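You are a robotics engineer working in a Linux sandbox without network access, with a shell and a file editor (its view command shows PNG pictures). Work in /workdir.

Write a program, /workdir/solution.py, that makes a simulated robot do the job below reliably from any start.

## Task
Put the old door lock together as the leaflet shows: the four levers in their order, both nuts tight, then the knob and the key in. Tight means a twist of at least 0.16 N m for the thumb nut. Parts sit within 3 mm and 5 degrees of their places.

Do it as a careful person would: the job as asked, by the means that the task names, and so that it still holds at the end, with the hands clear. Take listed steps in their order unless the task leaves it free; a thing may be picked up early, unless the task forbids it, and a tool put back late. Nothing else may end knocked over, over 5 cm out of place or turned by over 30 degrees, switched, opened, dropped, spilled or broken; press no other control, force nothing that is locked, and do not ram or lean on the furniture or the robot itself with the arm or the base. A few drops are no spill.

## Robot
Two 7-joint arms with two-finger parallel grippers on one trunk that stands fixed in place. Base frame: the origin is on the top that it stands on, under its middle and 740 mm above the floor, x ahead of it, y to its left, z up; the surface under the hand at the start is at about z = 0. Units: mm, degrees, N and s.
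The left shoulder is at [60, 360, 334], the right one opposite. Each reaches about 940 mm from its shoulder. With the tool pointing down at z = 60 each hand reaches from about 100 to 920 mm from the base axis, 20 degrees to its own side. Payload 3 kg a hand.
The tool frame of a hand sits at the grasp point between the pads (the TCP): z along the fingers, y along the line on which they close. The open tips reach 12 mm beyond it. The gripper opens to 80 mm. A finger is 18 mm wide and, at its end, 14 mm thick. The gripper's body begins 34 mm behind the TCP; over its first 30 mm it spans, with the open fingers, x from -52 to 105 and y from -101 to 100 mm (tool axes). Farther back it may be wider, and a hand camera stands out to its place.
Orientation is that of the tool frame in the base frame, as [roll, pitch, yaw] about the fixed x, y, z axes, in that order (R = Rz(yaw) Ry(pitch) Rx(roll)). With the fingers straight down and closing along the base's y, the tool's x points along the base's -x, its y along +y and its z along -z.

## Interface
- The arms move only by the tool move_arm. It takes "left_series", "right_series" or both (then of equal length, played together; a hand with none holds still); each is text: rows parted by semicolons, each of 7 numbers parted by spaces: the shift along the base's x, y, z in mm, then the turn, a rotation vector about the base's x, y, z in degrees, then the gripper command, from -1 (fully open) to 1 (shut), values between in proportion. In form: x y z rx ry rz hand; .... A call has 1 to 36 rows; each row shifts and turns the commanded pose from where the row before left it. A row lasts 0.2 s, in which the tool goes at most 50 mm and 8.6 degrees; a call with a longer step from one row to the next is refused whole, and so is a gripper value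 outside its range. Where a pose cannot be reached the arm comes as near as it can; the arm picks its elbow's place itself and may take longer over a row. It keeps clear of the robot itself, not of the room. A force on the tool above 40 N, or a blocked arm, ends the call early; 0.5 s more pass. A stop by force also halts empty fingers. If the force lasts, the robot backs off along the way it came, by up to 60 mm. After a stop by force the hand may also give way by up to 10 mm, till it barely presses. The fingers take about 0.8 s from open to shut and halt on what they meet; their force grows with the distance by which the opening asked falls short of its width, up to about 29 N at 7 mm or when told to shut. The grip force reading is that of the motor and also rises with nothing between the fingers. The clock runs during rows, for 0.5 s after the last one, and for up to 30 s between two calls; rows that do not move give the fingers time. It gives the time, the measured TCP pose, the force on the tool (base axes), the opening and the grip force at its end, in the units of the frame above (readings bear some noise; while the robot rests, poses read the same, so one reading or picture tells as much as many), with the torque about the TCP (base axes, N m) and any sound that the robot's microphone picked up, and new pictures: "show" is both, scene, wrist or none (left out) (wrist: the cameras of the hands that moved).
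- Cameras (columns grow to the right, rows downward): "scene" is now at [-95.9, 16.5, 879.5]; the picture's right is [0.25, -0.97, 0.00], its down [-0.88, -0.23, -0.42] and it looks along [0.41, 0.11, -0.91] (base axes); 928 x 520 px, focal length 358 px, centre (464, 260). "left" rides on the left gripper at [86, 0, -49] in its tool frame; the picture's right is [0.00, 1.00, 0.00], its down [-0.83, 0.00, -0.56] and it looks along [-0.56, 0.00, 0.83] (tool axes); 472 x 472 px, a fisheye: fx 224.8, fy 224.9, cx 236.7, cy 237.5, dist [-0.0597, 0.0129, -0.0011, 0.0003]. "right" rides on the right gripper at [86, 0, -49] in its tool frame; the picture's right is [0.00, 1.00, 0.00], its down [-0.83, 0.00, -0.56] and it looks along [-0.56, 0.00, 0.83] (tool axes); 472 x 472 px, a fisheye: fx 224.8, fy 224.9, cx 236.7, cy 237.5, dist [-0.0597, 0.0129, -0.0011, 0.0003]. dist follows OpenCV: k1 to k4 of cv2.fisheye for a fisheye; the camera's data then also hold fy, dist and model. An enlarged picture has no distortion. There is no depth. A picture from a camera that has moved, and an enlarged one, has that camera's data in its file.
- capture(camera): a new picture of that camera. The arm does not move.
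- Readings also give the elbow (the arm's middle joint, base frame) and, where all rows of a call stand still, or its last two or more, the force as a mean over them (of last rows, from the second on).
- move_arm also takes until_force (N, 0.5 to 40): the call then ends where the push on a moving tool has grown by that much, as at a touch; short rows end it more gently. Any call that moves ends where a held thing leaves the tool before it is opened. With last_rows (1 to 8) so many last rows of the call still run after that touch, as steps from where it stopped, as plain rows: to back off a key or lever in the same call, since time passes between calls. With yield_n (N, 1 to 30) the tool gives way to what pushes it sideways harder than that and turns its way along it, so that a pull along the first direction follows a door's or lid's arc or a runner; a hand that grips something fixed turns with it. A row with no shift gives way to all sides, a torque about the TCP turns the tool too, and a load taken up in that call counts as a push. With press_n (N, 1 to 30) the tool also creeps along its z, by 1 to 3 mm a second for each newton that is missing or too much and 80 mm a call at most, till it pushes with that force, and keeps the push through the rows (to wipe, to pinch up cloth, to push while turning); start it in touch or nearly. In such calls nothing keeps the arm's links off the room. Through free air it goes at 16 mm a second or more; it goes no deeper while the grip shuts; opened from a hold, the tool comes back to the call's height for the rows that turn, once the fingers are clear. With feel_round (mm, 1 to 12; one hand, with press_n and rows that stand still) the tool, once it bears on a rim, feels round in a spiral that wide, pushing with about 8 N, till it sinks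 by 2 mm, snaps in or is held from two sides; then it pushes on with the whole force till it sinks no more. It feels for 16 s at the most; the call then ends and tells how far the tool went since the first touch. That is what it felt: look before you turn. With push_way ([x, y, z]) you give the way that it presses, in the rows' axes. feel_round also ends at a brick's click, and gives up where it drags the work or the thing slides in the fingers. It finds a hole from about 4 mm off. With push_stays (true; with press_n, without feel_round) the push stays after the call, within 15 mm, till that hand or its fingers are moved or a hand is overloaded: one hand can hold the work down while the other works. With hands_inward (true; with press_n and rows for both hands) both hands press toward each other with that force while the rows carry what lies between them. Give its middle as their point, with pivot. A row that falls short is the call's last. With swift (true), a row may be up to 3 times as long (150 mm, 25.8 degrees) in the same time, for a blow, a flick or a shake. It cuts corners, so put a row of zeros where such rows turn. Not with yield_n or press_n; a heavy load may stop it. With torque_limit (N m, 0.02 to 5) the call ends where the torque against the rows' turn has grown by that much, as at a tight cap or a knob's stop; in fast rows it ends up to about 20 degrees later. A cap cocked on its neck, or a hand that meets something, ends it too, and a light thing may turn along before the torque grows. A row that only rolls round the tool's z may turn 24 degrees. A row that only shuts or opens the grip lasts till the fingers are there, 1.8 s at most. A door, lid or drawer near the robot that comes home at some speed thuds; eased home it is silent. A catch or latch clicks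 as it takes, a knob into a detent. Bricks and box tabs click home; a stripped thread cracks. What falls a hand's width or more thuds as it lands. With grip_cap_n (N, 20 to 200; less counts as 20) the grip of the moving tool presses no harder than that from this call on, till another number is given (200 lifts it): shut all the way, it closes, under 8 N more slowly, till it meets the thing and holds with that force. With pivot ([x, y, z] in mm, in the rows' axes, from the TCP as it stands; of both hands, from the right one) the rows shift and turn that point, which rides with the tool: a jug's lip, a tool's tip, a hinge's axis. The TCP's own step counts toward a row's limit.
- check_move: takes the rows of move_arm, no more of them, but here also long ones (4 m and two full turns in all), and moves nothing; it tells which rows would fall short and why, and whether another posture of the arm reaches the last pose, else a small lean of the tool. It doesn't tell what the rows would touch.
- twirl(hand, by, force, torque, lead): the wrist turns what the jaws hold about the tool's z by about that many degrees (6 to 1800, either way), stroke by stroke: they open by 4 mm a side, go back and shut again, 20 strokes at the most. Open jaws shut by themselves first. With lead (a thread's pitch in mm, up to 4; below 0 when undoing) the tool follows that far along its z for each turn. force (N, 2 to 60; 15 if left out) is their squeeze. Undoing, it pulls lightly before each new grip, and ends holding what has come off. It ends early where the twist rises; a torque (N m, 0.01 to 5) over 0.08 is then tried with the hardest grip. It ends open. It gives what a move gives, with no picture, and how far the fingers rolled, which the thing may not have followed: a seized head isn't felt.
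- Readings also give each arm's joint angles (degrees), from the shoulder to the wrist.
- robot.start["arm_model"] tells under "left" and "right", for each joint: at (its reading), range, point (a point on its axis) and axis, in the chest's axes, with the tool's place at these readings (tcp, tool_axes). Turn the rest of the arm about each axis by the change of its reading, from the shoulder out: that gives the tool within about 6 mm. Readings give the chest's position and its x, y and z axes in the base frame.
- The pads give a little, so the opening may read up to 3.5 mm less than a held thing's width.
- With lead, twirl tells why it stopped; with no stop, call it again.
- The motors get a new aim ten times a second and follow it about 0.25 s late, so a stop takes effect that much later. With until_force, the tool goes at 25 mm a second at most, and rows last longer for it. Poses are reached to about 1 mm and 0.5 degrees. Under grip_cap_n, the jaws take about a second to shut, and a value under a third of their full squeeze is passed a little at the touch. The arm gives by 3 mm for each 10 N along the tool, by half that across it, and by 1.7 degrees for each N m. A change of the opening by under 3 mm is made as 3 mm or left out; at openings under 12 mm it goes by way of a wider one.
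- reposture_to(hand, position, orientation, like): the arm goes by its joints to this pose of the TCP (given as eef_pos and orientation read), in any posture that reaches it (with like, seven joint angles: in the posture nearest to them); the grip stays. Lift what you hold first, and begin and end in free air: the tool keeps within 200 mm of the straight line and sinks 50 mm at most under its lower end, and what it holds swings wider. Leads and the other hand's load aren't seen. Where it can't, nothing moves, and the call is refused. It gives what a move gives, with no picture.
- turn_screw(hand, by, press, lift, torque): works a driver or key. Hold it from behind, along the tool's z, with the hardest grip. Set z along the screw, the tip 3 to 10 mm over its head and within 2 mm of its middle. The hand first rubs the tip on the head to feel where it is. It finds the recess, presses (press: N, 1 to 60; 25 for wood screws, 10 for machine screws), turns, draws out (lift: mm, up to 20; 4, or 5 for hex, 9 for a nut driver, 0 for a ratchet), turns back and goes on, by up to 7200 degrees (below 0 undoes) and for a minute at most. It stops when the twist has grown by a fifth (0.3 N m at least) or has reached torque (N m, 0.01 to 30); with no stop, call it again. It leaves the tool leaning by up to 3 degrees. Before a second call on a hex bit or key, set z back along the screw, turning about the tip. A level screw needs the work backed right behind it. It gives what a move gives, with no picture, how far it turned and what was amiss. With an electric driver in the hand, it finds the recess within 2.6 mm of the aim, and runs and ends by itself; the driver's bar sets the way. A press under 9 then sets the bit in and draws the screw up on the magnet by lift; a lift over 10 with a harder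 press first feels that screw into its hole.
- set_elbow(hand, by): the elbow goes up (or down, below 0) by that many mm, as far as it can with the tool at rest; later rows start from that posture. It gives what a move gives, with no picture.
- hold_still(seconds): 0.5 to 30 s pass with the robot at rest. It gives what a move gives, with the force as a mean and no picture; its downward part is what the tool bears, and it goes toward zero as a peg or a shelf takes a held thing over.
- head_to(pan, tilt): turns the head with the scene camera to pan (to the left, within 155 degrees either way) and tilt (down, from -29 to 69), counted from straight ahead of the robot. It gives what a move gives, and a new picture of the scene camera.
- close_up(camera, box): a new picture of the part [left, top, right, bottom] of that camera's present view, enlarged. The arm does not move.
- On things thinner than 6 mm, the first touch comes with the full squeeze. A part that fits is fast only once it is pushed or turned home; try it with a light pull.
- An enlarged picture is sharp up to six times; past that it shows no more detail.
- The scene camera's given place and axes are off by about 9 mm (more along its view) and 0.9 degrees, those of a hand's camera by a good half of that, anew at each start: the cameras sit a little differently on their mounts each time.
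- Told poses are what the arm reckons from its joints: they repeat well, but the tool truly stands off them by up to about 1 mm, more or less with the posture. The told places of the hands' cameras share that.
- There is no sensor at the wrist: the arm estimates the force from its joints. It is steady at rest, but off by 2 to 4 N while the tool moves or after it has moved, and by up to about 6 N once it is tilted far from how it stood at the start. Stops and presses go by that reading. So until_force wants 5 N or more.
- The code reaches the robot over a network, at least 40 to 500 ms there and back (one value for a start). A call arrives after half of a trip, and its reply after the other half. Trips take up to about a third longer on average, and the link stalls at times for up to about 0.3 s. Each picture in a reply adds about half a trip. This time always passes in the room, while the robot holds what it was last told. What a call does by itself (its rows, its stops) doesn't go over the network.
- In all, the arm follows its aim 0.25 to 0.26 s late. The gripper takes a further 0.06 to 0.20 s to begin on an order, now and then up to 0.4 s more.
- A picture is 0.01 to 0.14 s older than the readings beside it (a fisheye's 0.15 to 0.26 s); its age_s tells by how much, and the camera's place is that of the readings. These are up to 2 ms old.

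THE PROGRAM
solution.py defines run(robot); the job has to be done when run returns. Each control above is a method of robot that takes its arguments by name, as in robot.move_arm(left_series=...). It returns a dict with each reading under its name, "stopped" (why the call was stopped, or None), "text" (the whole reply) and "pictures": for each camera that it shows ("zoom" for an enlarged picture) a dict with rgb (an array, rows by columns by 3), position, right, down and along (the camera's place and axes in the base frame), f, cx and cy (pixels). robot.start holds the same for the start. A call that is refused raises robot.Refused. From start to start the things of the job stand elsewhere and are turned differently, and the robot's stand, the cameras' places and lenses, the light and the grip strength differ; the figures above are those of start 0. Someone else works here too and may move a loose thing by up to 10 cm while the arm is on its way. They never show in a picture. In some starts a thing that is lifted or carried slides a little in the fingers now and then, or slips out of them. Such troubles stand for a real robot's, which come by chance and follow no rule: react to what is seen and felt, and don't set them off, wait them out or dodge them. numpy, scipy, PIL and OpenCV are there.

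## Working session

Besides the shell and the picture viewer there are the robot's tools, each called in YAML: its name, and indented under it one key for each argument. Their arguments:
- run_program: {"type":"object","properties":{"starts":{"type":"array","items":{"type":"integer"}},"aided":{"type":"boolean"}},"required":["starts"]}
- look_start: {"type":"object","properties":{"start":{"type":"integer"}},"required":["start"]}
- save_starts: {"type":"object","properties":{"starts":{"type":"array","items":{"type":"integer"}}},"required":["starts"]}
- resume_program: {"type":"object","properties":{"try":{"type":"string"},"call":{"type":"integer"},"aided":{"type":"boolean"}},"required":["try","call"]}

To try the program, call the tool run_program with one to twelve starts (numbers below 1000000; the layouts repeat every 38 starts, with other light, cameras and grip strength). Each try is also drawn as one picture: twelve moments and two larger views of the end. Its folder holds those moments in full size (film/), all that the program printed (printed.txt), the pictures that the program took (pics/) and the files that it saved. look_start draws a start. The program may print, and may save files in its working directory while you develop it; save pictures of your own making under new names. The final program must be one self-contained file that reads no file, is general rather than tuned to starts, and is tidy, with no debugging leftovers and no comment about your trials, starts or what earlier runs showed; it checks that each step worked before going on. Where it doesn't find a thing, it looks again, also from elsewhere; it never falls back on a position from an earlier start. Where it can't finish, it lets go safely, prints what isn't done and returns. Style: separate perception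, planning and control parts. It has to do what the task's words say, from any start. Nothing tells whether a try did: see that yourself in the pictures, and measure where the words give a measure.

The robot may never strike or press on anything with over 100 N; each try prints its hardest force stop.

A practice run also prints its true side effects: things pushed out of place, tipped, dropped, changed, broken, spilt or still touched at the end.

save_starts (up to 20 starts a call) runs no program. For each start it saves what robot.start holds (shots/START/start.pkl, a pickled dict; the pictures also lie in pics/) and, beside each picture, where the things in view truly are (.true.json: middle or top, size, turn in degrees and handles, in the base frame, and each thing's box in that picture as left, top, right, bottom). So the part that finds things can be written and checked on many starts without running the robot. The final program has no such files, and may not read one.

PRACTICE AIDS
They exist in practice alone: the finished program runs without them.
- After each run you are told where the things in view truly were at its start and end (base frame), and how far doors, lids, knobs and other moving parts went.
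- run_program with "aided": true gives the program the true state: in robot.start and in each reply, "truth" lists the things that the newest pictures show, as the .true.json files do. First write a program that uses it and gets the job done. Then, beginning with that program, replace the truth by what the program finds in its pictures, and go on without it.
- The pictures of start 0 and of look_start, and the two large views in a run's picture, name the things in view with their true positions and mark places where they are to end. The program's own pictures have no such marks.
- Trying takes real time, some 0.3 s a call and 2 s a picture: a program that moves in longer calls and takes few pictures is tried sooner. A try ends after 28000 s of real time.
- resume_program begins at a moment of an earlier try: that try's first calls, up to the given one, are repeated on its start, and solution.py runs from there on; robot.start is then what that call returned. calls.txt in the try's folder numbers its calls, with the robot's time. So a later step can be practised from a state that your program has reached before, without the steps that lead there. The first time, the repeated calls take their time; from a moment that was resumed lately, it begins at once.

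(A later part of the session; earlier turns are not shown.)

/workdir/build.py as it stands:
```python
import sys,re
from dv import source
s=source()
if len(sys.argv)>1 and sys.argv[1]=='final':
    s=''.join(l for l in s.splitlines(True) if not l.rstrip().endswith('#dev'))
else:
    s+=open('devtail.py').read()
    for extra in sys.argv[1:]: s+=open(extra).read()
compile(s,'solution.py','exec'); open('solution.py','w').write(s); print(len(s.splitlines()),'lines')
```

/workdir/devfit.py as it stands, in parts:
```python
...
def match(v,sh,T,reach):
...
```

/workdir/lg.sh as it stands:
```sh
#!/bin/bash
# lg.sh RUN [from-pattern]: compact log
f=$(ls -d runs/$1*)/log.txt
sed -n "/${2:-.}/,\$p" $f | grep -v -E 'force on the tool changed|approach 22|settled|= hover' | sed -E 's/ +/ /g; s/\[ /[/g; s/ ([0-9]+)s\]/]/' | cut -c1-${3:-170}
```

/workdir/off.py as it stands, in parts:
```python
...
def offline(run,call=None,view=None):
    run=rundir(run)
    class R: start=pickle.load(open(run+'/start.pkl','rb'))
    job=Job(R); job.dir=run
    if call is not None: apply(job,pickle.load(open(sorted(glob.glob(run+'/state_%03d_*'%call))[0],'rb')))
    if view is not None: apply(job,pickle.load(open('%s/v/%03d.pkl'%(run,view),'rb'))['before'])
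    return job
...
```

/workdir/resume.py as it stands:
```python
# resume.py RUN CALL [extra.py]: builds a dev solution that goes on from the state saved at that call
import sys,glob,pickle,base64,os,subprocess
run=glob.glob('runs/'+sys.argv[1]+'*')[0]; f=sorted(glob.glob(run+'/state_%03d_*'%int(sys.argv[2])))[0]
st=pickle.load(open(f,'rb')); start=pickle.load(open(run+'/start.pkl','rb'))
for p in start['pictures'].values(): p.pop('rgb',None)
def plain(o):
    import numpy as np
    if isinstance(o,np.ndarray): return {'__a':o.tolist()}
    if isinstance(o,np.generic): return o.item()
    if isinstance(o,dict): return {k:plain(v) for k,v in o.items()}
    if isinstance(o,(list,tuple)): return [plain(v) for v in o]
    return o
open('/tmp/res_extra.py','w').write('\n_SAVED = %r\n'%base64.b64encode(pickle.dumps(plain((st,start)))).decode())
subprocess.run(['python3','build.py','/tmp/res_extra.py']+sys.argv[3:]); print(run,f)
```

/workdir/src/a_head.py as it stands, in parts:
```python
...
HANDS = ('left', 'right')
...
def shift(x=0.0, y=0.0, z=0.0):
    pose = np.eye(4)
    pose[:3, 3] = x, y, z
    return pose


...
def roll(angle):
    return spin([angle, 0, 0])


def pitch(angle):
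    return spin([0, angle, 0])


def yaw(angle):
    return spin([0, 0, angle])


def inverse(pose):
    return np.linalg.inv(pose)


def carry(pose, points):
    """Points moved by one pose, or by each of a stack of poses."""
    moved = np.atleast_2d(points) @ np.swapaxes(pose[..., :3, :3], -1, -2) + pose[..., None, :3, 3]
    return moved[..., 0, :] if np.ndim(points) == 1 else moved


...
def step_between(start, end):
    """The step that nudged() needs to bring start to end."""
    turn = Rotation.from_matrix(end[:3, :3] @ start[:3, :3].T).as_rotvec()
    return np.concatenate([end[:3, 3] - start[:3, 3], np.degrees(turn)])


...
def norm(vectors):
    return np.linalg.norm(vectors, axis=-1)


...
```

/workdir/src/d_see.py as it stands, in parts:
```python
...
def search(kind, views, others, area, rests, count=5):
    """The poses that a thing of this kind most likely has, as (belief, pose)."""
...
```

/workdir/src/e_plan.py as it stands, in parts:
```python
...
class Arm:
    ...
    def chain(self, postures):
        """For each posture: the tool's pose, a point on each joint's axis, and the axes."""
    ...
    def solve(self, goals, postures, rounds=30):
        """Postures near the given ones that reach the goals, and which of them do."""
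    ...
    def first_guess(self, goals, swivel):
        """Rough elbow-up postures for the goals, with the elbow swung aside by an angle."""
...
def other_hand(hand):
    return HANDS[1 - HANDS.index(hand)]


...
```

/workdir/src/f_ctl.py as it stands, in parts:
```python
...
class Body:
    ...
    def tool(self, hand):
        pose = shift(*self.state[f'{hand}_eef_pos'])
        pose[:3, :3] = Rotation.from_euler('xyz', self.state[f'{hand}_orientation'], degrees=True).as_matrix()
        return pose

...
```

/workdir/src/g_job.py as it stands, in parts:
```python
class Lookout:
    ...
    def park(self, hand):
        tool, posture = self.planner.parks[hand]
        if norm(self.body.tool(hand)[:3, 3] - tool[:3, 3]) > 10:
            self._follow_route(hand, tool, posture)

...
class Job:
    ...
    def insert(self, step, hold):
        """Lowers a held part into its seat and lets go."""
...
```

```bash
cd /workdir; grep -h -E "pads|cal " runs/024*/log.txt | cut -c1-230 | sed -E 's/ +/ /g' | awk 'NR%7>4 || NR%7==0'; ./lg.sh 024_start27 "= follower" 150 | head -70
```

```text
[64 v32 122s] pads 0.59 [ 1.35 -0.08 -0.04 -0.08 0.38 0.02]
[64 v32 122s] pads 0.56 [ 2.77 1.63 -0.35 -0.01 0.44 -0.11]
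[64 v32 122s] cal [0.89 0.74 0.88 0.71 0.76 0.93 0.91 0.76 0.87 0.73] <349.2 -99.9 12.0 | 0.0 0.0 -89.4> <0.4 1.4 7.7 | -0.1 0.7 -0.7> <-2.0 0.9 8.0 | 0.3 -0.3 -0.5>
[64 v32 116s] pads 0.55 [ 0.72 0.43 0.24 0. 0.38 -0.02]
[64 v32 116s] pads 0.15 [ 2.08 1.78 -0.15 0.13 0.35 0. ]
[64 v32 116s] cal [0.79 0.61 0.64 0.73 0.65 0.83 0.8 0.67 0.8 0.66] <349.4 -49.8 12.0 | 0.0 0.0 -89.9> <2.2 -1.9 -5.3 | -0.2 0.3 0.2> <2.6 -0.1 7.5 | -0.1 0.0 -0.3>
[61 v32 114s] pads 0.53 [ 1.48 0.2 0.36 -0.06 0.37 0.02]
[61 v32 114s] pads 0.56 [ 1.39 -0.16 0.05 0.18 0.31 -0.11]
[61 v32 115s] cal [0.86 0.74 0.68 0.86 0.82 0.85 0.72 0.73 0.87 0.82] <351.0 -0.1 12.0 | 0.1 0.0 -89.6> <-1.7 2.3 10.6 | -0.1 0.6 -0.1> <0.0 -0.0 2.6 | 0.1 0.6 -0.3>
[61 v32 102s] pads 0.54 [ 1.22 0.28 0.08 0.03 0.43 -0.05]
[61 v32 103s] pads 0.55 [ 0.93 -1.38 0.59 0.13 0.35 -0.13]
[61 v32 103s] cal [0.86 0.67 0.69 0.75 0.8 0.88 0.76 0.73 0.86 0.8 ] <350.5 0.1 12.0 | -0.0 0.0 -89.4> <4.6 0.4 1.5 | -0.1 0.5 -0.7> <0.9 0.0 -0.6 | 0.5 0.4 -0.6>
[272 v101] ===== follower
[272 v101] sits? follower [-154.07 54.01 -14.15 -0.18 -0.54 29.89]
[272 v101] plan follower seat left <0.0 0.0 17.5 | 180.0 0.0 90.0> 1.57 2.05 [69.04 19.15 -1.04 158. -2.23 2.62 100.57] [53.8 25.98 0.03 136.49 0.05 1
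[278 v102] track follower 0.86 [0.03 -1.02 -1.51 0.12 0.43 0.85]
[280 v103] track follower 0.93 [-0.16 -0.08 0.69 0.25 -0.17 0.28]
[285 v103] approach 0 False [-0.62 0.11 -0.3 0.03 0.14 -0.22]
[286 v103] gap 16.90 18.10
[288 v104] track follower 0.49 [1.35 0.37 0.65 0.24 -1.6 2.02]
[288 v104] track follower 0.46 [7.07 4.29 -3.83 0.9 3.03 4.51]
[288 v104] track follower 0.51 [11.71 7.02 -6.15 -0.86 1.76 0.73]
[288 v104] then seat <0.3 14.1 23.2 | -179.8 2.0 89.3> <352.1 -39.2 16.1 | 0.1 -0.0 90.4>
[291 v106] track case 0.73 [-2.87 -1.11 0.13 0.1 -0.14 0.01]
[291 v106] track follower 0.62 [-0.35 -0.33 1.21 -1.17 -6.57 -0.71]
[291 v106] track follower 0.86 [-13.77 -0.87 6.71 0.06 -1.9 -2.63]
[294 v108] track case 0.66 [0.25 -0.06 -0.11 0.06 -0.04 0.08]
[294 v108] track case 0.66 [0.25 -0.06 -0.11 0.06 -0.04 0.08]
[294 v108] track follower 0.87 [0.29 -0. -0.04 0.02 0.08 0.51]
[294 v108] aim [1.2 -1.16 -11.98 0.09 -0.25 -0.41] grip <1.0 0.5 16.5 | -179.8 0.1 91.4>
[301 v108] press [0.2 -0.34 0.78 -0.07 -0.15 -0.09] [0.2, -0.3, 2.7]
[305 v110] track case 0.73 [-0.13 -0.01 -0.04 -0.05 -0. -0.04]
[305 v110] track follower 0.81 [-0.46 0.19 0.81 -0.08 0.65 0.77]
[305 v110] sits? follower [-0.46 0.19 0.81 -0.08 0.65 0.77]
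[305 v110] ===== latch
[309 v112] refine latch 0.65 <292.8 394.6 4.3 | 2.0 3.6 161.8> [0.65 0.65 0.64 0.6 0.6 0.52]
[309 v112] sits? latch [-79.3 382.4 -12.07 0.63 -4.58 -108.63]
[309 v112] plan latch seat right <6.6 0.0 15.4 | 180.0 -15.0 0.0> 9.34 11.34 [68.79 79.65 5.98 34.92 5.86 67.91 86.15] [57.49 27.97 -6.01 129.77 -11.4
[315 v113] track latch 0.87 [2.69 0.18 0.82 0.36 -1. 0.24]
[317 v114] track latch 0.91 [-0.01 -0.15 -0.1 1.35 -0.22 0.18]
[324 v114] approach 0 False [0.14 0.33 -0.25 -0.09 -0.23 0.29]
[325 v114] gap 7.50 7.50
[327 v115] track latch 0.76 [-0.29 -0.1 0.56 -0.06 0.48 -0.02]
[327 v115] then seat <6.5 -0.1 14.7 | 179.8 -14.6 0.1> <377.1 16.4 16.2 | 0.1 0.1 -89.5>
[330 v117] track case 0.83 [2.36 1.21 0.25 -0.15 0.06 -0.06]
[330 v117] track latch 0.40 [0.23 -0.44 -1.27 1.33 -2.2 1.36]
[330 v117] track latch 0.61 [1.55 -1.02 1.89 -3.4 -0.14 0.27]
[330 v117] track latch 0.67 [1.7 -1.27 0.74 -1.28 -1.08 0.28]
[333 v119] track case 0.82 [0.05 -0.26 -0.21 0.18 -0.04 -0.03]
[333 v119] track latch 0.74 [0.13 -0.38 0.41 -0.24 -0.37 -0. ]
[333 v119] aim [0.03 -0.75 -27.93 0.62 0.48 -0.14] grip <5.1 -1.8 13.4 | 178.3 -13.0 0.1>
[340 v119] press [-0.03 0.95 1.03 -0.13 0.11 0.01] [0.6, -1.6, 0.3]
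[344 v121] track case 0.83 [1.08 -0.24 0.19 -0.2 0.09 0.12]
[344 v121] track latch 0.89 [-0.11 1.05 0.37 -0.38 0.49 -0.04]
[344 v121] sits? latch [-0.11 1.05 0.37 -0.38 0.49 -0.04]
[344 v121] ===== cover
[344 v121] sits? cover [-171.02 -194.3 -34.3 0.03 -0.01 -48.33]
[344 v121] plan cover seat left <0.0 0.0 20.0 | 180.0 0.0 90.0> 1.68 1.68 [77.64 35.06 0.01 121.19 0. 23.74 -150.21] [50.87 19.61 0.02 143.29 0.04 17.
[351 v122] track cover 0.82 [-1.69 0.13 0.35 -0.07 0.23 0.24]
[353 v123] track cover 0.79 [-0.08 0.12 0.07 -0.08 0.18 0.05]
[360 v123] approach 0 False [0.9 0.34 20.6 0.07 -0.07 -0.15]
[360 v123] TROUBLE the fingers met something on their way to the cover
[368 v125] refine cover 0.78 <181.6 -194.2 -0.4 | 0.3 -0.2 -137.9> [0.78 0.78 0.76 0.54 0.35 0.29]
[368 v125] sits? cover [-170.98 -194.45 -34.3 0.03 -0.01 -48.4 ]
[368 v125] plan cover seat left <0.0 0.0 20.0 | 180.0 0.0 90.0> 1.69 1.69 [77.63 35.08 0.01 121.16 0. 23.75 -150.28] [50.87 19.61 0.02 143.29 0.04 17.
[373 v126] track cover 0.83 [-0.73 -0.54 -0.13 0.16 0.49 0.3 ]
[374 v126] TROUBLE the fingers met something on their way to the cover
[382 v128] refine cover 0.78 <181.4 -194.5 -0.7 | 0.0 -0.3 -137.7> [0.78 0.77 0.53 0.42 0.39 0.3 ]
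[382 v128] sits? cover [-171.11 -194.8 -34.3 0.03 -0.01 -48.23]
[382 v128] plan cover seat left <0.0 0.0 20.0 | 180.0 0.0 90.0> 1.72 1.72 [77.66 35.11 0.01 121.09 0. 23.79 -150.09] [50.87 19.61 0.02 143.29 0.04 17.
[386 v128] REFUSED reposture_to was refused: it found no way there; nothing moved {'hand': 'left', 'position': [181.4730016592371, -194.49329283750737
[387 v129] track cover 0.82 [-1.62 0.48 -0.3 0. 0.03 0.05]
[388 v129] TROUBLE the fingers met something on their way to the cover
[396 v131] refine cover 0.77 <181.5 -194.4 -0.7 | 0.3 -0.2 -137.9> [0.77 0.77 0.73 0.53 0.41 0.3 ]
[396 v131] sits? cover [-171.09 -194.69 -34.3 0.03 -0.01 -48.37]
[396 v131] plan cover seat left <0.0 0.0 20.0 | 180.0 0.0 90.0> 1.71 1.71 [77.65 35.1 0.01 121.11 0. 23.78 -150.23] [50.87 19.61 0.02 143.29 0.04 17.0
[401 v132] track cover 0.82 [-1.77 0.19 0.46 0.04 0.34 0.27]
[402 v132] TROUBLE the fingers met something on their way to the cover
[410 v134] refine cover 0.80 <181.6 -194.3 -0.4 | 0.2 -0.3 -137.9> [0.8 0.79 0.78 0.55 0.37 0.3 ]
[410 v134] sits? cover [-170.94 -194.54 -34.3 0.03 -0.01 -48.37]
[410 v134] plan cover seat left <0.0 0.0 20.0 | 180.0 0.0 90.0> 1.69 1.70 [77.63 35.09 0.01 121.14 0. 23.77 -150.25] [50.87 19.61 0.02 143.29 0.04 17.
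[415 v135] track cover 0.82 [-1.94 0.1 0.4 0.06 0.39 0.29]
```

```bash
cd /workdir; cat > rp.sh <<'E'
#!/bin/bash
# rp.sh RUN CALL...: the reply of calls, short
f=$(ls -d runs/$1*)/replies.txt; shift
for c in "$@"; do awk -v c="#$c" '$1==c{p=1;print substr($0,1,110);next} /^#[0-9]/{p=0} p' $f | grep -v -E '^(chest|head|time_s|.*_elbow|.*_gripper_force|.*wrist_torque)' | cut -c1-330 | tr '\n' ' ' | sed -E 's/(left|right)_//g'; echo; done
E
chmod +x rp.sh; ./rp.sh 024_start27 354 360 374; ./lg.sh 024_start23 "= follower" 220 | grep -E "plan|approach|TROUBLE" | head -6; grep -m2 -n "TROUBLE" runs/024_start23/log.txt
```

```text
#354 move_arm {'series': '-0.605 -0.339 -2.000 0.000 0.000 0.000 0.460'} eef_pos: [180.5, -193.3, 42.0] orientation: [-179.9, 0.0, -47.7] contact_force: [0.0, -0.2, 0.6] finger_gap: 22.0 joint angles: [74.0, 32.0, 3.4, 122.3, -4.3, 26.0, -146.9] eef_pos: [364.1, -575.9, 497.6] orientation: [179.9, -18.1, 165.1] contact_force: [1.4, 0.1, -0.6] finger_gap: 12.3 joint angles: [-32.7, -21.3, 0.4, 114.4, -5.2, 104.2, -18.0] left joints allow a turn about the tool's z of: [50.0, -10.0] 
#360 move_arm {'series': '-0.078 -0.049 -2.444 -0.007 0.008 0.016 0.460;-0.078 -0.049 -2.444 -0.007 0.008 eef_pos: [180.7, -193.4, 40.6] orientation: [-179.9, 0.0, -47.7] contact_force: [-0.7, -1.1, 0.0] finger_gap: 22.0 joint angles: [74.0, 32.1, 3.4, 122.2, -4.3, 25.9, -146.9] eef_pos: [364.1, -575.9, 497.6] orientation: [179.9, -18.1, 165.1] contact_force: [1.5, 0.1, -0.6] finger_gap: 12.3 joint angles: [-32.7, -21.3, 0.4, 114.4, -5.2, 104.2, -18.0] left joints allow a turn about the tool's z of: [50.0, -10.0] 
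#374 move_arm {'series': '-0.022 -0.167 -4.300 0.015 0.013 0.019 0.460;-0.022 -0.167 -4.300 0.015 0.013 0 eef_pos: [181.2, -193.5, 74.6] orientation: [-179.9, -0.2, -47.8] contact_force: [-0.8, -0.2, 0.9] finger_gap: 22.0 joint angles: [74.4, 27.5, 3.1, 123.3, -3.2, 29.1, -147.9] left hand out of reach, approached as far as the arm can: row 4 (row 4: the arm would meet the robot's body; short by 4.0 mm and 0.0 degrees) eef_pos: [363.4, -576.3, 497.3] orientation: [-179.9, -17.9, 164.9] contact_force: [1.0, 0.2, 1.0] finger_gap: 12.3 joint angles: [-32.6, -21.6, 0.3, 114.6, -5.4, 104.0, -17.8] left joints allow a turn about the tool's z of: [50.0, -10.0] 
[283 v101] plan follower seat right <0.0 0.0 17.5 | 180.0 0.0 -90.0> 2.69 4.18 [76.28 38.75 0. 114.18 0. 27.07 -165.7 ] [43.26 17.52 -0.11 154.64 -0.26 7.93 43.28]
[288 v102] TROUBLE the fingers met something on their way to the follower
[296 v104] plan follower seat right <0.0 0.0 17.5 | 180.0 0.0 -90.0> 2.53 4.02 [76.07 38.68 0. 114.33 0. 26.99 -165.61] [43.26 17.52 -0.11 154.64 -0.26 7.93 43.28]
[302 v105] TROUBLE the fingers met something on their way to the follower
[311 v107] plan follower seat right <0.0 0.0 17.5 | 180.0 0.0 -90.0> 2.52 4.01 [76.06 38.68 0. 114.33 0. 26.99 -165.46] [43.26 17.52 -0.11 154.64 -0.26 7.93 43.28]
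[317 v108] TROUBLE the fingers met something on their way to the follower
165:[288 v102 640s] TROUBLE the fingers met something on their way to the follower
172:[302 v105 666s] TROUBLE the fingers met something on their way to the follower
```

```bash
cd /workdir; cat > /tmp/b1.py <<'E'
import sys; sys.path.insert(0,'/workdir')
from off import *
job=offline('016',119); A=job.body.arms
ok=[];bad=[]
for f in glob.glob('runs/02[14]*/replies.txt')+glob.glob('runs/01[678]*/replies.txt'):
    for blk in open(f).read().split('\n#'):
        for h in HANDS:
            m=re.search(h+r'_joint angles: (\[.*?\])',blk)
            if not m: continue
            q=np.array(eval(m.group(1)))
            (bad if (h+' hand out of reach' in blk and "robot's body" in blk) else ok).append((h,q,f[5:16],blk[:5]))
def dist(h,q):
    t,p,a=A[h].chain(q); p=p[0]
    pts=np.concatenate([np.linspace(p[1],p[3],8),np.linspace(p[3],p[4],20),np.linspace(p[4],t[0,:3,3],8)])
    k=norm(pts[:,:2]).argmin(); return norm(pts[k,:2]),pts[k].round(),k
print('bad'); 
for r in sorted(bad,key=lambda r:dist(*r[:2])[0])[::3]: print(r[0],r[2:],dist(*r[:2]),r[1])
print('ok')
seen=set()
for r in sorted(ok,key=lambda r:dist(*r[:2])[0]):
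    d=dist(*r[:2]); key=(r[0],tuple((d[1]/40).round()))
    if key in seen: continue
    seen.add(key); print(r[0],r[2:],d)
    if len(seen)>14: break
E
OPENBLAS_NUM_THREADS=1 python3 /tmp/b1.py; grep -h -o "row [0-9]*: [a-z ']*;" runs/024*/replies.txt | sed 's/row [0-9]*//' | sort | uniq -c
```

```text
bad
left ('024_start27', '416 m') (np.float64(140.9761724709912), array([138.,  29., 442.]), np.int64(17)) [  74.4   26.5    3.1  123.4   -2.9   29.9 -148.1]
left ('024_start27', '486 m') (np.float64(141.37750054976152), array([140.,  23., 425.]), np.int64(17)) [  74.5   29.6    3.   122.8   -3.5   27.7 -147.6]
left ('024_start27', '472 m') (np.float64(142.02550333881305), array([140.,  21., 421.]), np.int64(17)) [  74.2   30.3    3.3  122.6   -3.8   27.2 -147.5]
right ('024_start23', '285 m') (np.float64(182.7151717271438), array([182., -19., 433.]), np.int64(17)) [  57.4   31.4   18.   116.9  -16.8   33.9 -151.3]
right ('024_start23', '389 m') (np.float64(199.45021686931864), array([198., -22., 432.]), np.int64(17)) [  49.2   33.2   26.2  115.9  -24.4   35.7 -148.6]
right ('024_start23', '374 m') (np.float64(199.96675917417457), array([199., -20., 430.]), np.int64(17)) [  49.1   33.8   26.5  115.3  -24.    36.4 -149.6]
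right ('024_start23', '376 m') (np.float64(200.51551707554952), array([200., -19., 427.]), np.int64(17)) [  49.3   34.3   26.2  115.3  -24.4   35.9 -149.2]
right ('024_start23', '418 m') (np.float64(201.34814126247332), array([200., -22., 432.]), np.int64(17)) [  48.3   33.4   27.1  115.8  -24.6   36.3 -147.8]
right ('024_start23', '346 m') (np.float64(201.3954143371906), array([200., -22., 431.]), np.int64(17)) [  48.2   33.6   27.3  115.7  -24.9   36.5 -148.3]
right ('024_start23', '361 m') (np.float64(201.81100318858572), array([201., -20., 427.]), np.int64(17)) [  48.4   34.4   27.2  115.3  -25.9   36.6 -148.2]
ok
left ('016_start0/', '59 re') (np.float64(125.6409081267454), array([124.,  22., 433.]), np.int64(21))
right ('024_start22', '75 re') (np.float64(141.39825381446536), array([138., -31., 442.]), np.int64(22))
left ('024_start27', '445 m') (np.float64(142.06676372336662), array([140.,  26., 455.]), np.int64(18))
right ('024_start22', '154 r') (np.float64(146.70627311836847), array([146., -12., 339.]), np.int64(24))
right ('017_start19', '116 r') (np.float64(147.35288112629178), array([142., -38., 290.]), np.int64(33))
left ('017_start19', '59 re') (np.float64(147.7756913775889), array([145.,  28., 461.]), np.int64(21))
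right ('024_start36', '259 r') (np.float64(152.88836926365857), array([147., -43., 320.]), np.int64(25))
right ('024_start22', '157 m') (np.float64(154.63532300413735), array([155.,  -5., 299.]), np.int64(24))
right ('024_start36', '252 m') (np.float64(154.6461055460945), array([151., -36., 259.]), np.int64(25))
right ('024_start27', '437 r') (np.float64(156.70630492063736), array([149., -48., 406.]), np.int64(22))
left ('024_start22', '137 m') (np.float64(158.0905209574418), array([107., 116., 243.]), np.int64(27))
left ('024_start36', '67 re') (np.float64(162.2072524649999), array([158.,  36., 399.]), np.int64(22))
left ('024_start23', '78 re') (np.float64(167.27996418856873), array([159.,  51., 233.]), np.int64(33))
right ('024_start36', '257 r') (np.float64(172.75467396827148), array([164., -54., 343.]), np.int64(27))
left ('024_start27', '431 m') (np.float64(176.56634635343352), array([176.,  17., 438.]), np.int64(19))
     29 : the arm would meet the robot's body;
```

```bash
cd /workdir; python3 - <<'E'
s=open('/tmp/b1.py').read()
s=s.replace("    k=norm(pts[:,:2]).argmin(); return norm(pts[k,:2]),pts[k].round(),k","""    pts=np.concatenate([pts,carry(t[0],[(0,-80,-70),(0,80,-70),(86,0,-49)])])
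    c=A[other_hand(h)].shoulder; d=norm(pts-np.column_stack([np.tile(c[:2],(len(pts),1)),np.clip(pts[:,2],0,c[2])]))
    k=d[:36].argmin(); j=d[36:].argmin(); return round(d[k]),pts[k].round(),int(k),round(d[36+j]),int(j)""")
open('/tmp/b2.py','w').write(s)
E
OPENBLAS_NUM_THREADS=1 python3 /tmp/b2.py; grep -h REFUSED runs/024*/log.txt | sed -E "s/.*'hand': //; s/([0-9])\.[0-9]+/\1/g" | cut -c1-150 | sort | uniq | head -20
```

```text
bad
right ('024_start23', '374 m') (204, array([208., 220.,  84.]), 35, 128, 0) [  49.1   33.8   26.5  115.3  -24.    36.4 -149.6]
left ('024_start27', '416 m') (205, array([ 181., -194.,   83.]), 35, 128, 1) [  74.4   26.5    3.1  123.4   -2.9   29.9 -148.1]
right ('024_start23', '288 m') (205, array([206., 217.,  82.]), 35, 128, 0) [  57.5   31.5   18.   116.9  -16.9   33.8 -151.2]
right ('024_start23', '317 m') (205, array([209., 219.,  84.]), 35, 129, 0) [  48.2   33.9   27.4  115.3  -25.7   36.9 -147.5]
right ('024_start23', '391 m') (205, array([209., 219.,  84.]), 35, 129, 0) [  49.2   33.4   26.2  115.9  -24.5   35.6 -148.5]
left ('024_start27', '402 m') (206, array([ 182., -194.,   81.]), 35, 129, 1) [  74.2   26.8    3.2  123.3   -3.1   29.9 -148.2]
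left ('024_start27', '458 m') (206, array([ 181., -193.,   68.]), 35, 128, 1) [  74.4   28.4    3.1  123.1   -3.3   28.6 -147.6]
right ('024_start23', '329 m') (206, array([209., 219.,  85.]), 35, 129, 0) [  49.1   33.3   26.4  115.8  -24.9   36.2 -147. ]
right ('024_start23', '346 m') (206, array([209., 218.,  85.]), 35, 129, 0) [  48.2   33.6   27.3  115.7  -24.9   36.5 -148.3]
right ('024_start23', '418 m') (206, array([210., 218.,  86.]), 35, 130, 0) [  48.3   33.4   27.1  115.8  -24.6   36.3 -147.8]
ok
right ('017_start19', '239 r') (188, array([237., 296., 139.]), 35, 145, 2)
right ('024_start23', '392 m') (204, array([208., 219., 120.]), 35, 129, 0)
right ('017_start19', '129 r') (204, array([176., 193.,  97.]), 35, 165, 2)
left ('024_start27', '349 r') (205, array([ 180., -194.,   85.]), 35, 127, 1)
left ('024_start27', '361 m') (205, array([ 179., -193.,  106.]), 35, 128, 1)
left ('024_start27', '375 m') (205, array([ 181., -194.,  120.]), 35, 128, 1)
left ('024_start27', '414 r') (205, array([ 181., -195.,   85.]), 35, 128, 1)
right ('024_start23', '303 m') (205, array([209., 220., 121.]), 35, 128, 0)
left ('024_start27', '352 m') (206, array([ 180., -193.,   42.]), 35, 128, 1)
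right ('024_start23', '286 m') (206, array([207., 217.,  82.]), 35, 129, 0)
left ('024_start27', '67 re') (227, array([ 156., -155.,  147.]), 35, 167, 0)
right ('021_start19', '202 m') (228, array([288., 352.,  45.]), 35, 222, 1)
right ('021_start19', '196 m') (229, array([289., 351., 210.]), 35, 223, 1)
right ('021_start19', '205 m') (229, array([288., 352.,  90.]), 35, 222, 1)
right ('024_start27', '326 m') (229, array([289., 371., 142.]), 33, 167, 2)
'left', 'position': [177, 63, 81], 'orientation': [180, 0, -50], 'like': [149, -25, -98, 164, -66, 27, -116]} [56, -22, -47, 139, -34, 64, -68] [-33, 
'left', 'position': [181, -194, 85], 'orientation': [180, 0, -47], 'like': [77, 26, 0, 123, 0, 30, -150]} [15, 2, 7, 118, -3, 67, -83] [-33, -21, 0, 1
'left', 'position': [181, -194, 85], 'orientation': [180, 0, -47], 'like': [77, 26, 0, 123, 0, 30, -150]} [15, 2, 7, 119, -3, 66, -83] [-32, -21, 0, 1
'right', 'position': [201, 221, 82], 'orientation': [180, 0, 61], 'like': [76, 30, 0, 116, 0, 33, -165]} [-32, -21, 0, 114, -5, 103, -17] [59, 20, 3, 
'right', 'position': [202, 220, 82], 'orientation': [180, 0, 60], 'like': [76, 30, 0, 116, 0, 33, -164]} [-32, -21, 0, 114, -5, 103, -17] [23, 4, -1, 
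'right', 'position': [202, 220, 82], 'orientation': [180, 0, 61], 'like': [76, 30, 0, 116, 0, 33, -164]} [-32, -21, 0, 114, -5, 104, -17] [22, 4, -0, 
'right', 'position': [203, 220, 82], 'orientation': [-179, 0, 61], 'like': [76, 30, 0, 116, 0, 33, -165]} [-33, -21, 0, 114, -5, 103, -17] [22, 5, 0, 
'right', 'position': [203, 220, 82], 'orientation': [180, 0, 61], 'like': [76, 30, 0, 116, 0, 33, -165]} [-32, -21, 0, 114, -5, 103, -17] [22, 5, -0, 
'right', 'position': [203, 220, 82], 'orientation': [180, 0, 61], 'like': [76, 30, 0, 116, 0, 33, -165]} [-32, -21, 0, 114, -5, 104, -17] [19, 5, 2, 1
'right', 'position': [203, 220, 82], 'orientation': [180, 0, 61], 'like': [76, 30, 0, 116, 0, 33, -165]} [-32, -21, 0, 114, -5, 104, -17] [22, 5, -0, 
'right', 'position': [203, 220, 82], 'orientation': [180, 0, 61], 'like': [76, 30, 0, 116, 0, 33, -165]} [-33, -21, 0, 114, -5, 104, -18] [20, 5, 1, 1
'right', 'position': [319, 388, 139], 'orientation': [-179, -0, 5], 'like': [70, 61, 0, 50, -0, 68, -114]} [-33, -21, 0, 114, -5, 103, -17] [17, 20, 1
'right', 'position': [319, 388, 89], 'orientation': [180, 0, 5], 'like': [70, 66, 0, 49, -0, 64, -114]} [-33, -21, 0, 114, -5, 103, -17] [59, 63, 23, 
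'right', 'position': [319, 389, 139], 'orientation': [-179, -0, 5], 'like': [70, 61, 0, 49, -0, 68, -114]} [-33, -21, 1, 114, -5, 103, -18] [18, 20, 1
'right', 'position': [319, 389, 89], 'orientation': [180, 0, 5], 'like': [70, 66, 0, 49, -0, 64, -114]} [-33, -21, 1, 114, -5, 103, -18] [59, 63, 23, 
```

```bash
cd /workdir; cat > /tmp/x.py <<'E'

def experiment(job):
    import re
    b, L, P = job.body, job.lookout, job.planner
    for h in HANDS: L.park(h)
    hand = 'right'
    for base, bearings in ((np.array([60, 360, 0.]), (-120, -90, -60, -30, 0)), (np.array([60, -360, 0.]), (-90, -45, 0, 45, 90, 120)), (np.array([0, 0, 0.]), (-45, 0, 45))):
        for bearing in bearings:
            out = []
            for name, turn, tilt in (('cam out', 0, 0), ('radial', 90, 0), ('radial-', -90, 0), ('out lean25', 0, 25), ('cam in', 180, 0), ('in lean25', 180, -25)):
                r = yaw(bearing)[:3, 0]
                R = yaw(bearing + turn) @ roll(180) @ pitch(-tilt)
                start = shift(*(base + 260 * r + 20 * Z)) @ R
                way = [b.tool(hand), shift(400, start[1, 3] * 0.8, 300) @ b.tool(hand) @ shift(*-inverse(b.tool(hand))[:3, :3] @ b.tool(hand)[:3, 3])]
                steps = [step_between(*way)]
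                mid = shift(400, start[1, 3] * 0.8, 300) @ R
                s = step_between(way[1], mid)
                # turn the way that keeps joint 7 in range
                q, c = P.arms[hand].solve(start[None], P.arms[hand].first_guess(start[None], 0))
                steps += [s, step_between(mid, shift(z=200) @ start), np.r_[0, 0, -200, 0, 0, 0], np.r_[-200 * r, 0, 0, 0]]
                text = ';'.join(' '.join('%.2f' % v for v in (*st, 0.3)) for st in steps)
                rep = b.robot.check_move(right_series=text)['text']
                open('probe.txt', 'a').write('%s %s %s: %s\n' % (base[:2], bearing, name, rep[:600].replace('\n', ' ')))
E
python3 resume.py 017 130 /tmp/x.py
```

```text
2188 lines
runs/017_start19 runs/017_start19/state_130_dead_bolt.pkl
```

resume_program:
  try: "runs/017_start19"
  call: 130
  aided: true

```text
start 19: the program ran to its end; ended at 376 s after 86 calls; force stops 0; side effects: none; picture: runs/025_start19/film.png
truly, at the start (base frame, mm): dead bolt middle [499.0, 318.0, 8.0], turned -164.0 degrees; brass lock lever middle [316.0, 447.0, 16.0], turned -17.0 degrees; steel lock lever middle [286.0, 352.0, 16.0], turned -17.0 degrees; copper lock lever middle [331.0, 495.0, 16.0], turned -17.0 degrees; black lock lever middle [301.0, 399.0, 16.0], turned -17.0 degrees; latch bolt middle [172.0, 2.0, 6.0], turned 137.0 degrees; brass follower middle [255.0, 15.0, 11.0], turned 19.0 degrees; lock cover middle [136.0, -113.0, 9.0], turned -73.0 degrees; white door knob middle [440.0, -149.0, 33.0], turned -43.0 degrees; iron door key middle [418.0, -289.0, 43.0], turned -82.0 degrees; thumb nut middle [303.0, -164.0, 8.0], turned 20.0 degrees; thumb nut middle [275.0, -253.0, 8.0], turned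 50.0 degrees; leaflet middle [620.0, -22.0, 133.0], turned -100.0 degrees; lock case middle [350.0, 50.0, 30.0], turned -90.0 degrees; knob block middle [411.0, -241.0, 13.0], turned -82.0 degrees; lock parts board middle [296.0, 375.0, 8.0], turned -107.0 degrees
truly, at the end (base frame, mm): dead bolt middle [499.0, 318.0, 8.0], turned -164.0 degrees; brass lock lever middle [316.0, 447.0, 16.0], turned -17.0 degrees; steel lock lever middle [286.0, 352.0, 16.0], turned -17.0 degrees; copper lock lever middle [331.0, 495.0, 16.0], turned -17.0 degrees; black lock lever middle [301.0, 399.0, 16.0], turned -17.0 degrees; latch bolt middle [172.0, 2.0, 6.0], turned 137.0 degrees; brass follower middle [255.0, 15.0, 11.0], turned 19.0 degrees; lock cover middle [136.0, -113.0, 9.0], turned -73.0 degrees; white door knob middle [440.0, -149.0, 33.0], turned -43.0 degrees; iron door key middle [418.0, -289.0, 43.0], turned -82.0 degrees; thumb nut middle [303.0, -164.0, 8.0], turned 20.0 degrees; thumb nut middle [275.0, -253.0, 8.0], turned 50.0 degrees
```

```bash
cd /workdir; sed -n '7,9p' runs/025*/probe.txt | cut -c1-600; wc -l runs/025*/probe.txt
```

```text
[ 60. 360.] -90 cam out: right hand would fall short: row 4, 5 (row 4: the arm would meet the robot's body; short by 186.0 mm and 0.0 degrees; no clear posture reaches the last pose from here)
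[ 60. 360.] -90 radial: right hand would fall short: row 2, 3, 4, 5 (row 2: the arm would meet the robot's body; short by 0.0 mm and 70.0 degrees; no clear posture reaches the last pose from here)
[ 60. 360.] -90 radial-: right hand would fall short: row 3, 4, 5 (row 3: the arm would meet the robot's body; short by 12.0 mm and 0.0 degrees; no clear posture reaches the last pose from here)
84 runs/025_start19/probe.txt
```

```bash
cd /workdir; python3 - <<'E'
import re,glob,collections
rows=collections.OrderedDict()
for l in open(glob.glob('runs/025*/probe.txt')[0]):
    m=re.match(r'(\[.*?\]) (-?\d+) (.*?): (.*)',l); k=(m[1],m[2])
    r=re.search(r'\(row (\d): (.*?); short by ([\d.]+) mm and ([\d.]+)',m[4])
    if not r: t='ok'
    else:
        why='B' if 'body' in r[2] else r[2][:14]
        t='%s:%d'%(why,60+float(r[3])) if r[1]=='5' else 'r%s %s'%(r[1],why)
    rows.setdefault(k,[]).append('%s=%s'%(m[3],t))
for k,v in rows.items(): print(*k,' | '.join(v))
E
```

```text
[ 60. 360.] -120 cam out=r3 B | radial=r3 the arm would  | radial-=r3 B | out lean25=r3 B | cam in=r2 B | in lean25=r2 B
[ 60. 360.] -90 cam out=r4 B | radial=r2 B | radial-=r3 B | out lean25=r4 B | cam in=r3 B | in lean25=r3 B
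[ 60. 360.] -60 cam out=the arm would :157 | radial=r2 B | radial-=B:210 | out lean25=B:133 | cam in=B:219 | in lean25=B:176
[ 60. 360.] -30 cam out=B:157 | radial=r2 B | radial-=B:208 | out lean25=B:132 | cam in=B:213 | in lean25=B:174
[ 60. 360.] 0 cam out=r2 joint 7 at its | radial=r2 joint 7 at its | radial-=B:207 | out lean25=r2 joint 7 at its | cam in=B:210 | in lean25=B:172
[  60. -360.] -90 cam out=r4 B | radial=joint 1, 4 at :202 | radial-=joint 1, 4 at :204 | out lean25=joint 4, 7 at :169 | cam in=joint 1, 4 at :202 | in lean25=B:160
[  60. -360.] -45 cam out=r4 B | radial=B:196 | radial-=B:201 | out lean25=joint 4, 7 at :169 | cam in=B:205 | in lean25=joint 4 at its:184
[  60. -360.] 0 cam out=r2 joint 2, 7 at  | radial=r4 B | radial-=r4 B | out lean25=r2 joint 2, 7 at  | cam in=r4 B | in lean25=joint 4 at its:180
[  60. -360.] 45 cam out=r2 B | radial=B:205 | radial-=B:208 | out lean25=r2 B | cam in=B:213 | in lean25=B:185
[  60. -360.] 90 cam out=r3 joint 2, 7 at  | radial=B:204 | radial-=r2 B | out lean25=r3 B | cam in=B:212 | in lean25=B:179
[  60. -360.] 120 cam out=r3 joint 2, 4, 7  | radial=B:224 | radial-=r2 B | out lean25=r3 B | cam in=B:230 | in lean25=r3 B
[0. 0.] -45 cam out=r3 joint 2, 4 at  | radial=r2 B | radial-=r3 joint 2, 4 at  | out lean25=r3 B | cam in=r3 joint 2, 4 at  | in lean25=r3 B
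[0. 0.] 0 cam out=r2 B | radial=B:159 | radial-=B:136 | out lean25=r2 joint 2, 7 at  | cam in=B:143 | in lean25=B:85
[0. 0.] 45 cam out=r2 B | radial=r3 the arm would  | radial-=B:137 | out lean25=r2 joint 7 at its | cam in=r3 the arm would  | in lean25=r3 the arm would 
```

```bash
cd /workdir; python3 sv.py 024_start27 103,104,105,107,114,116,118,120 4 0.8
```

```text
(no output)
```

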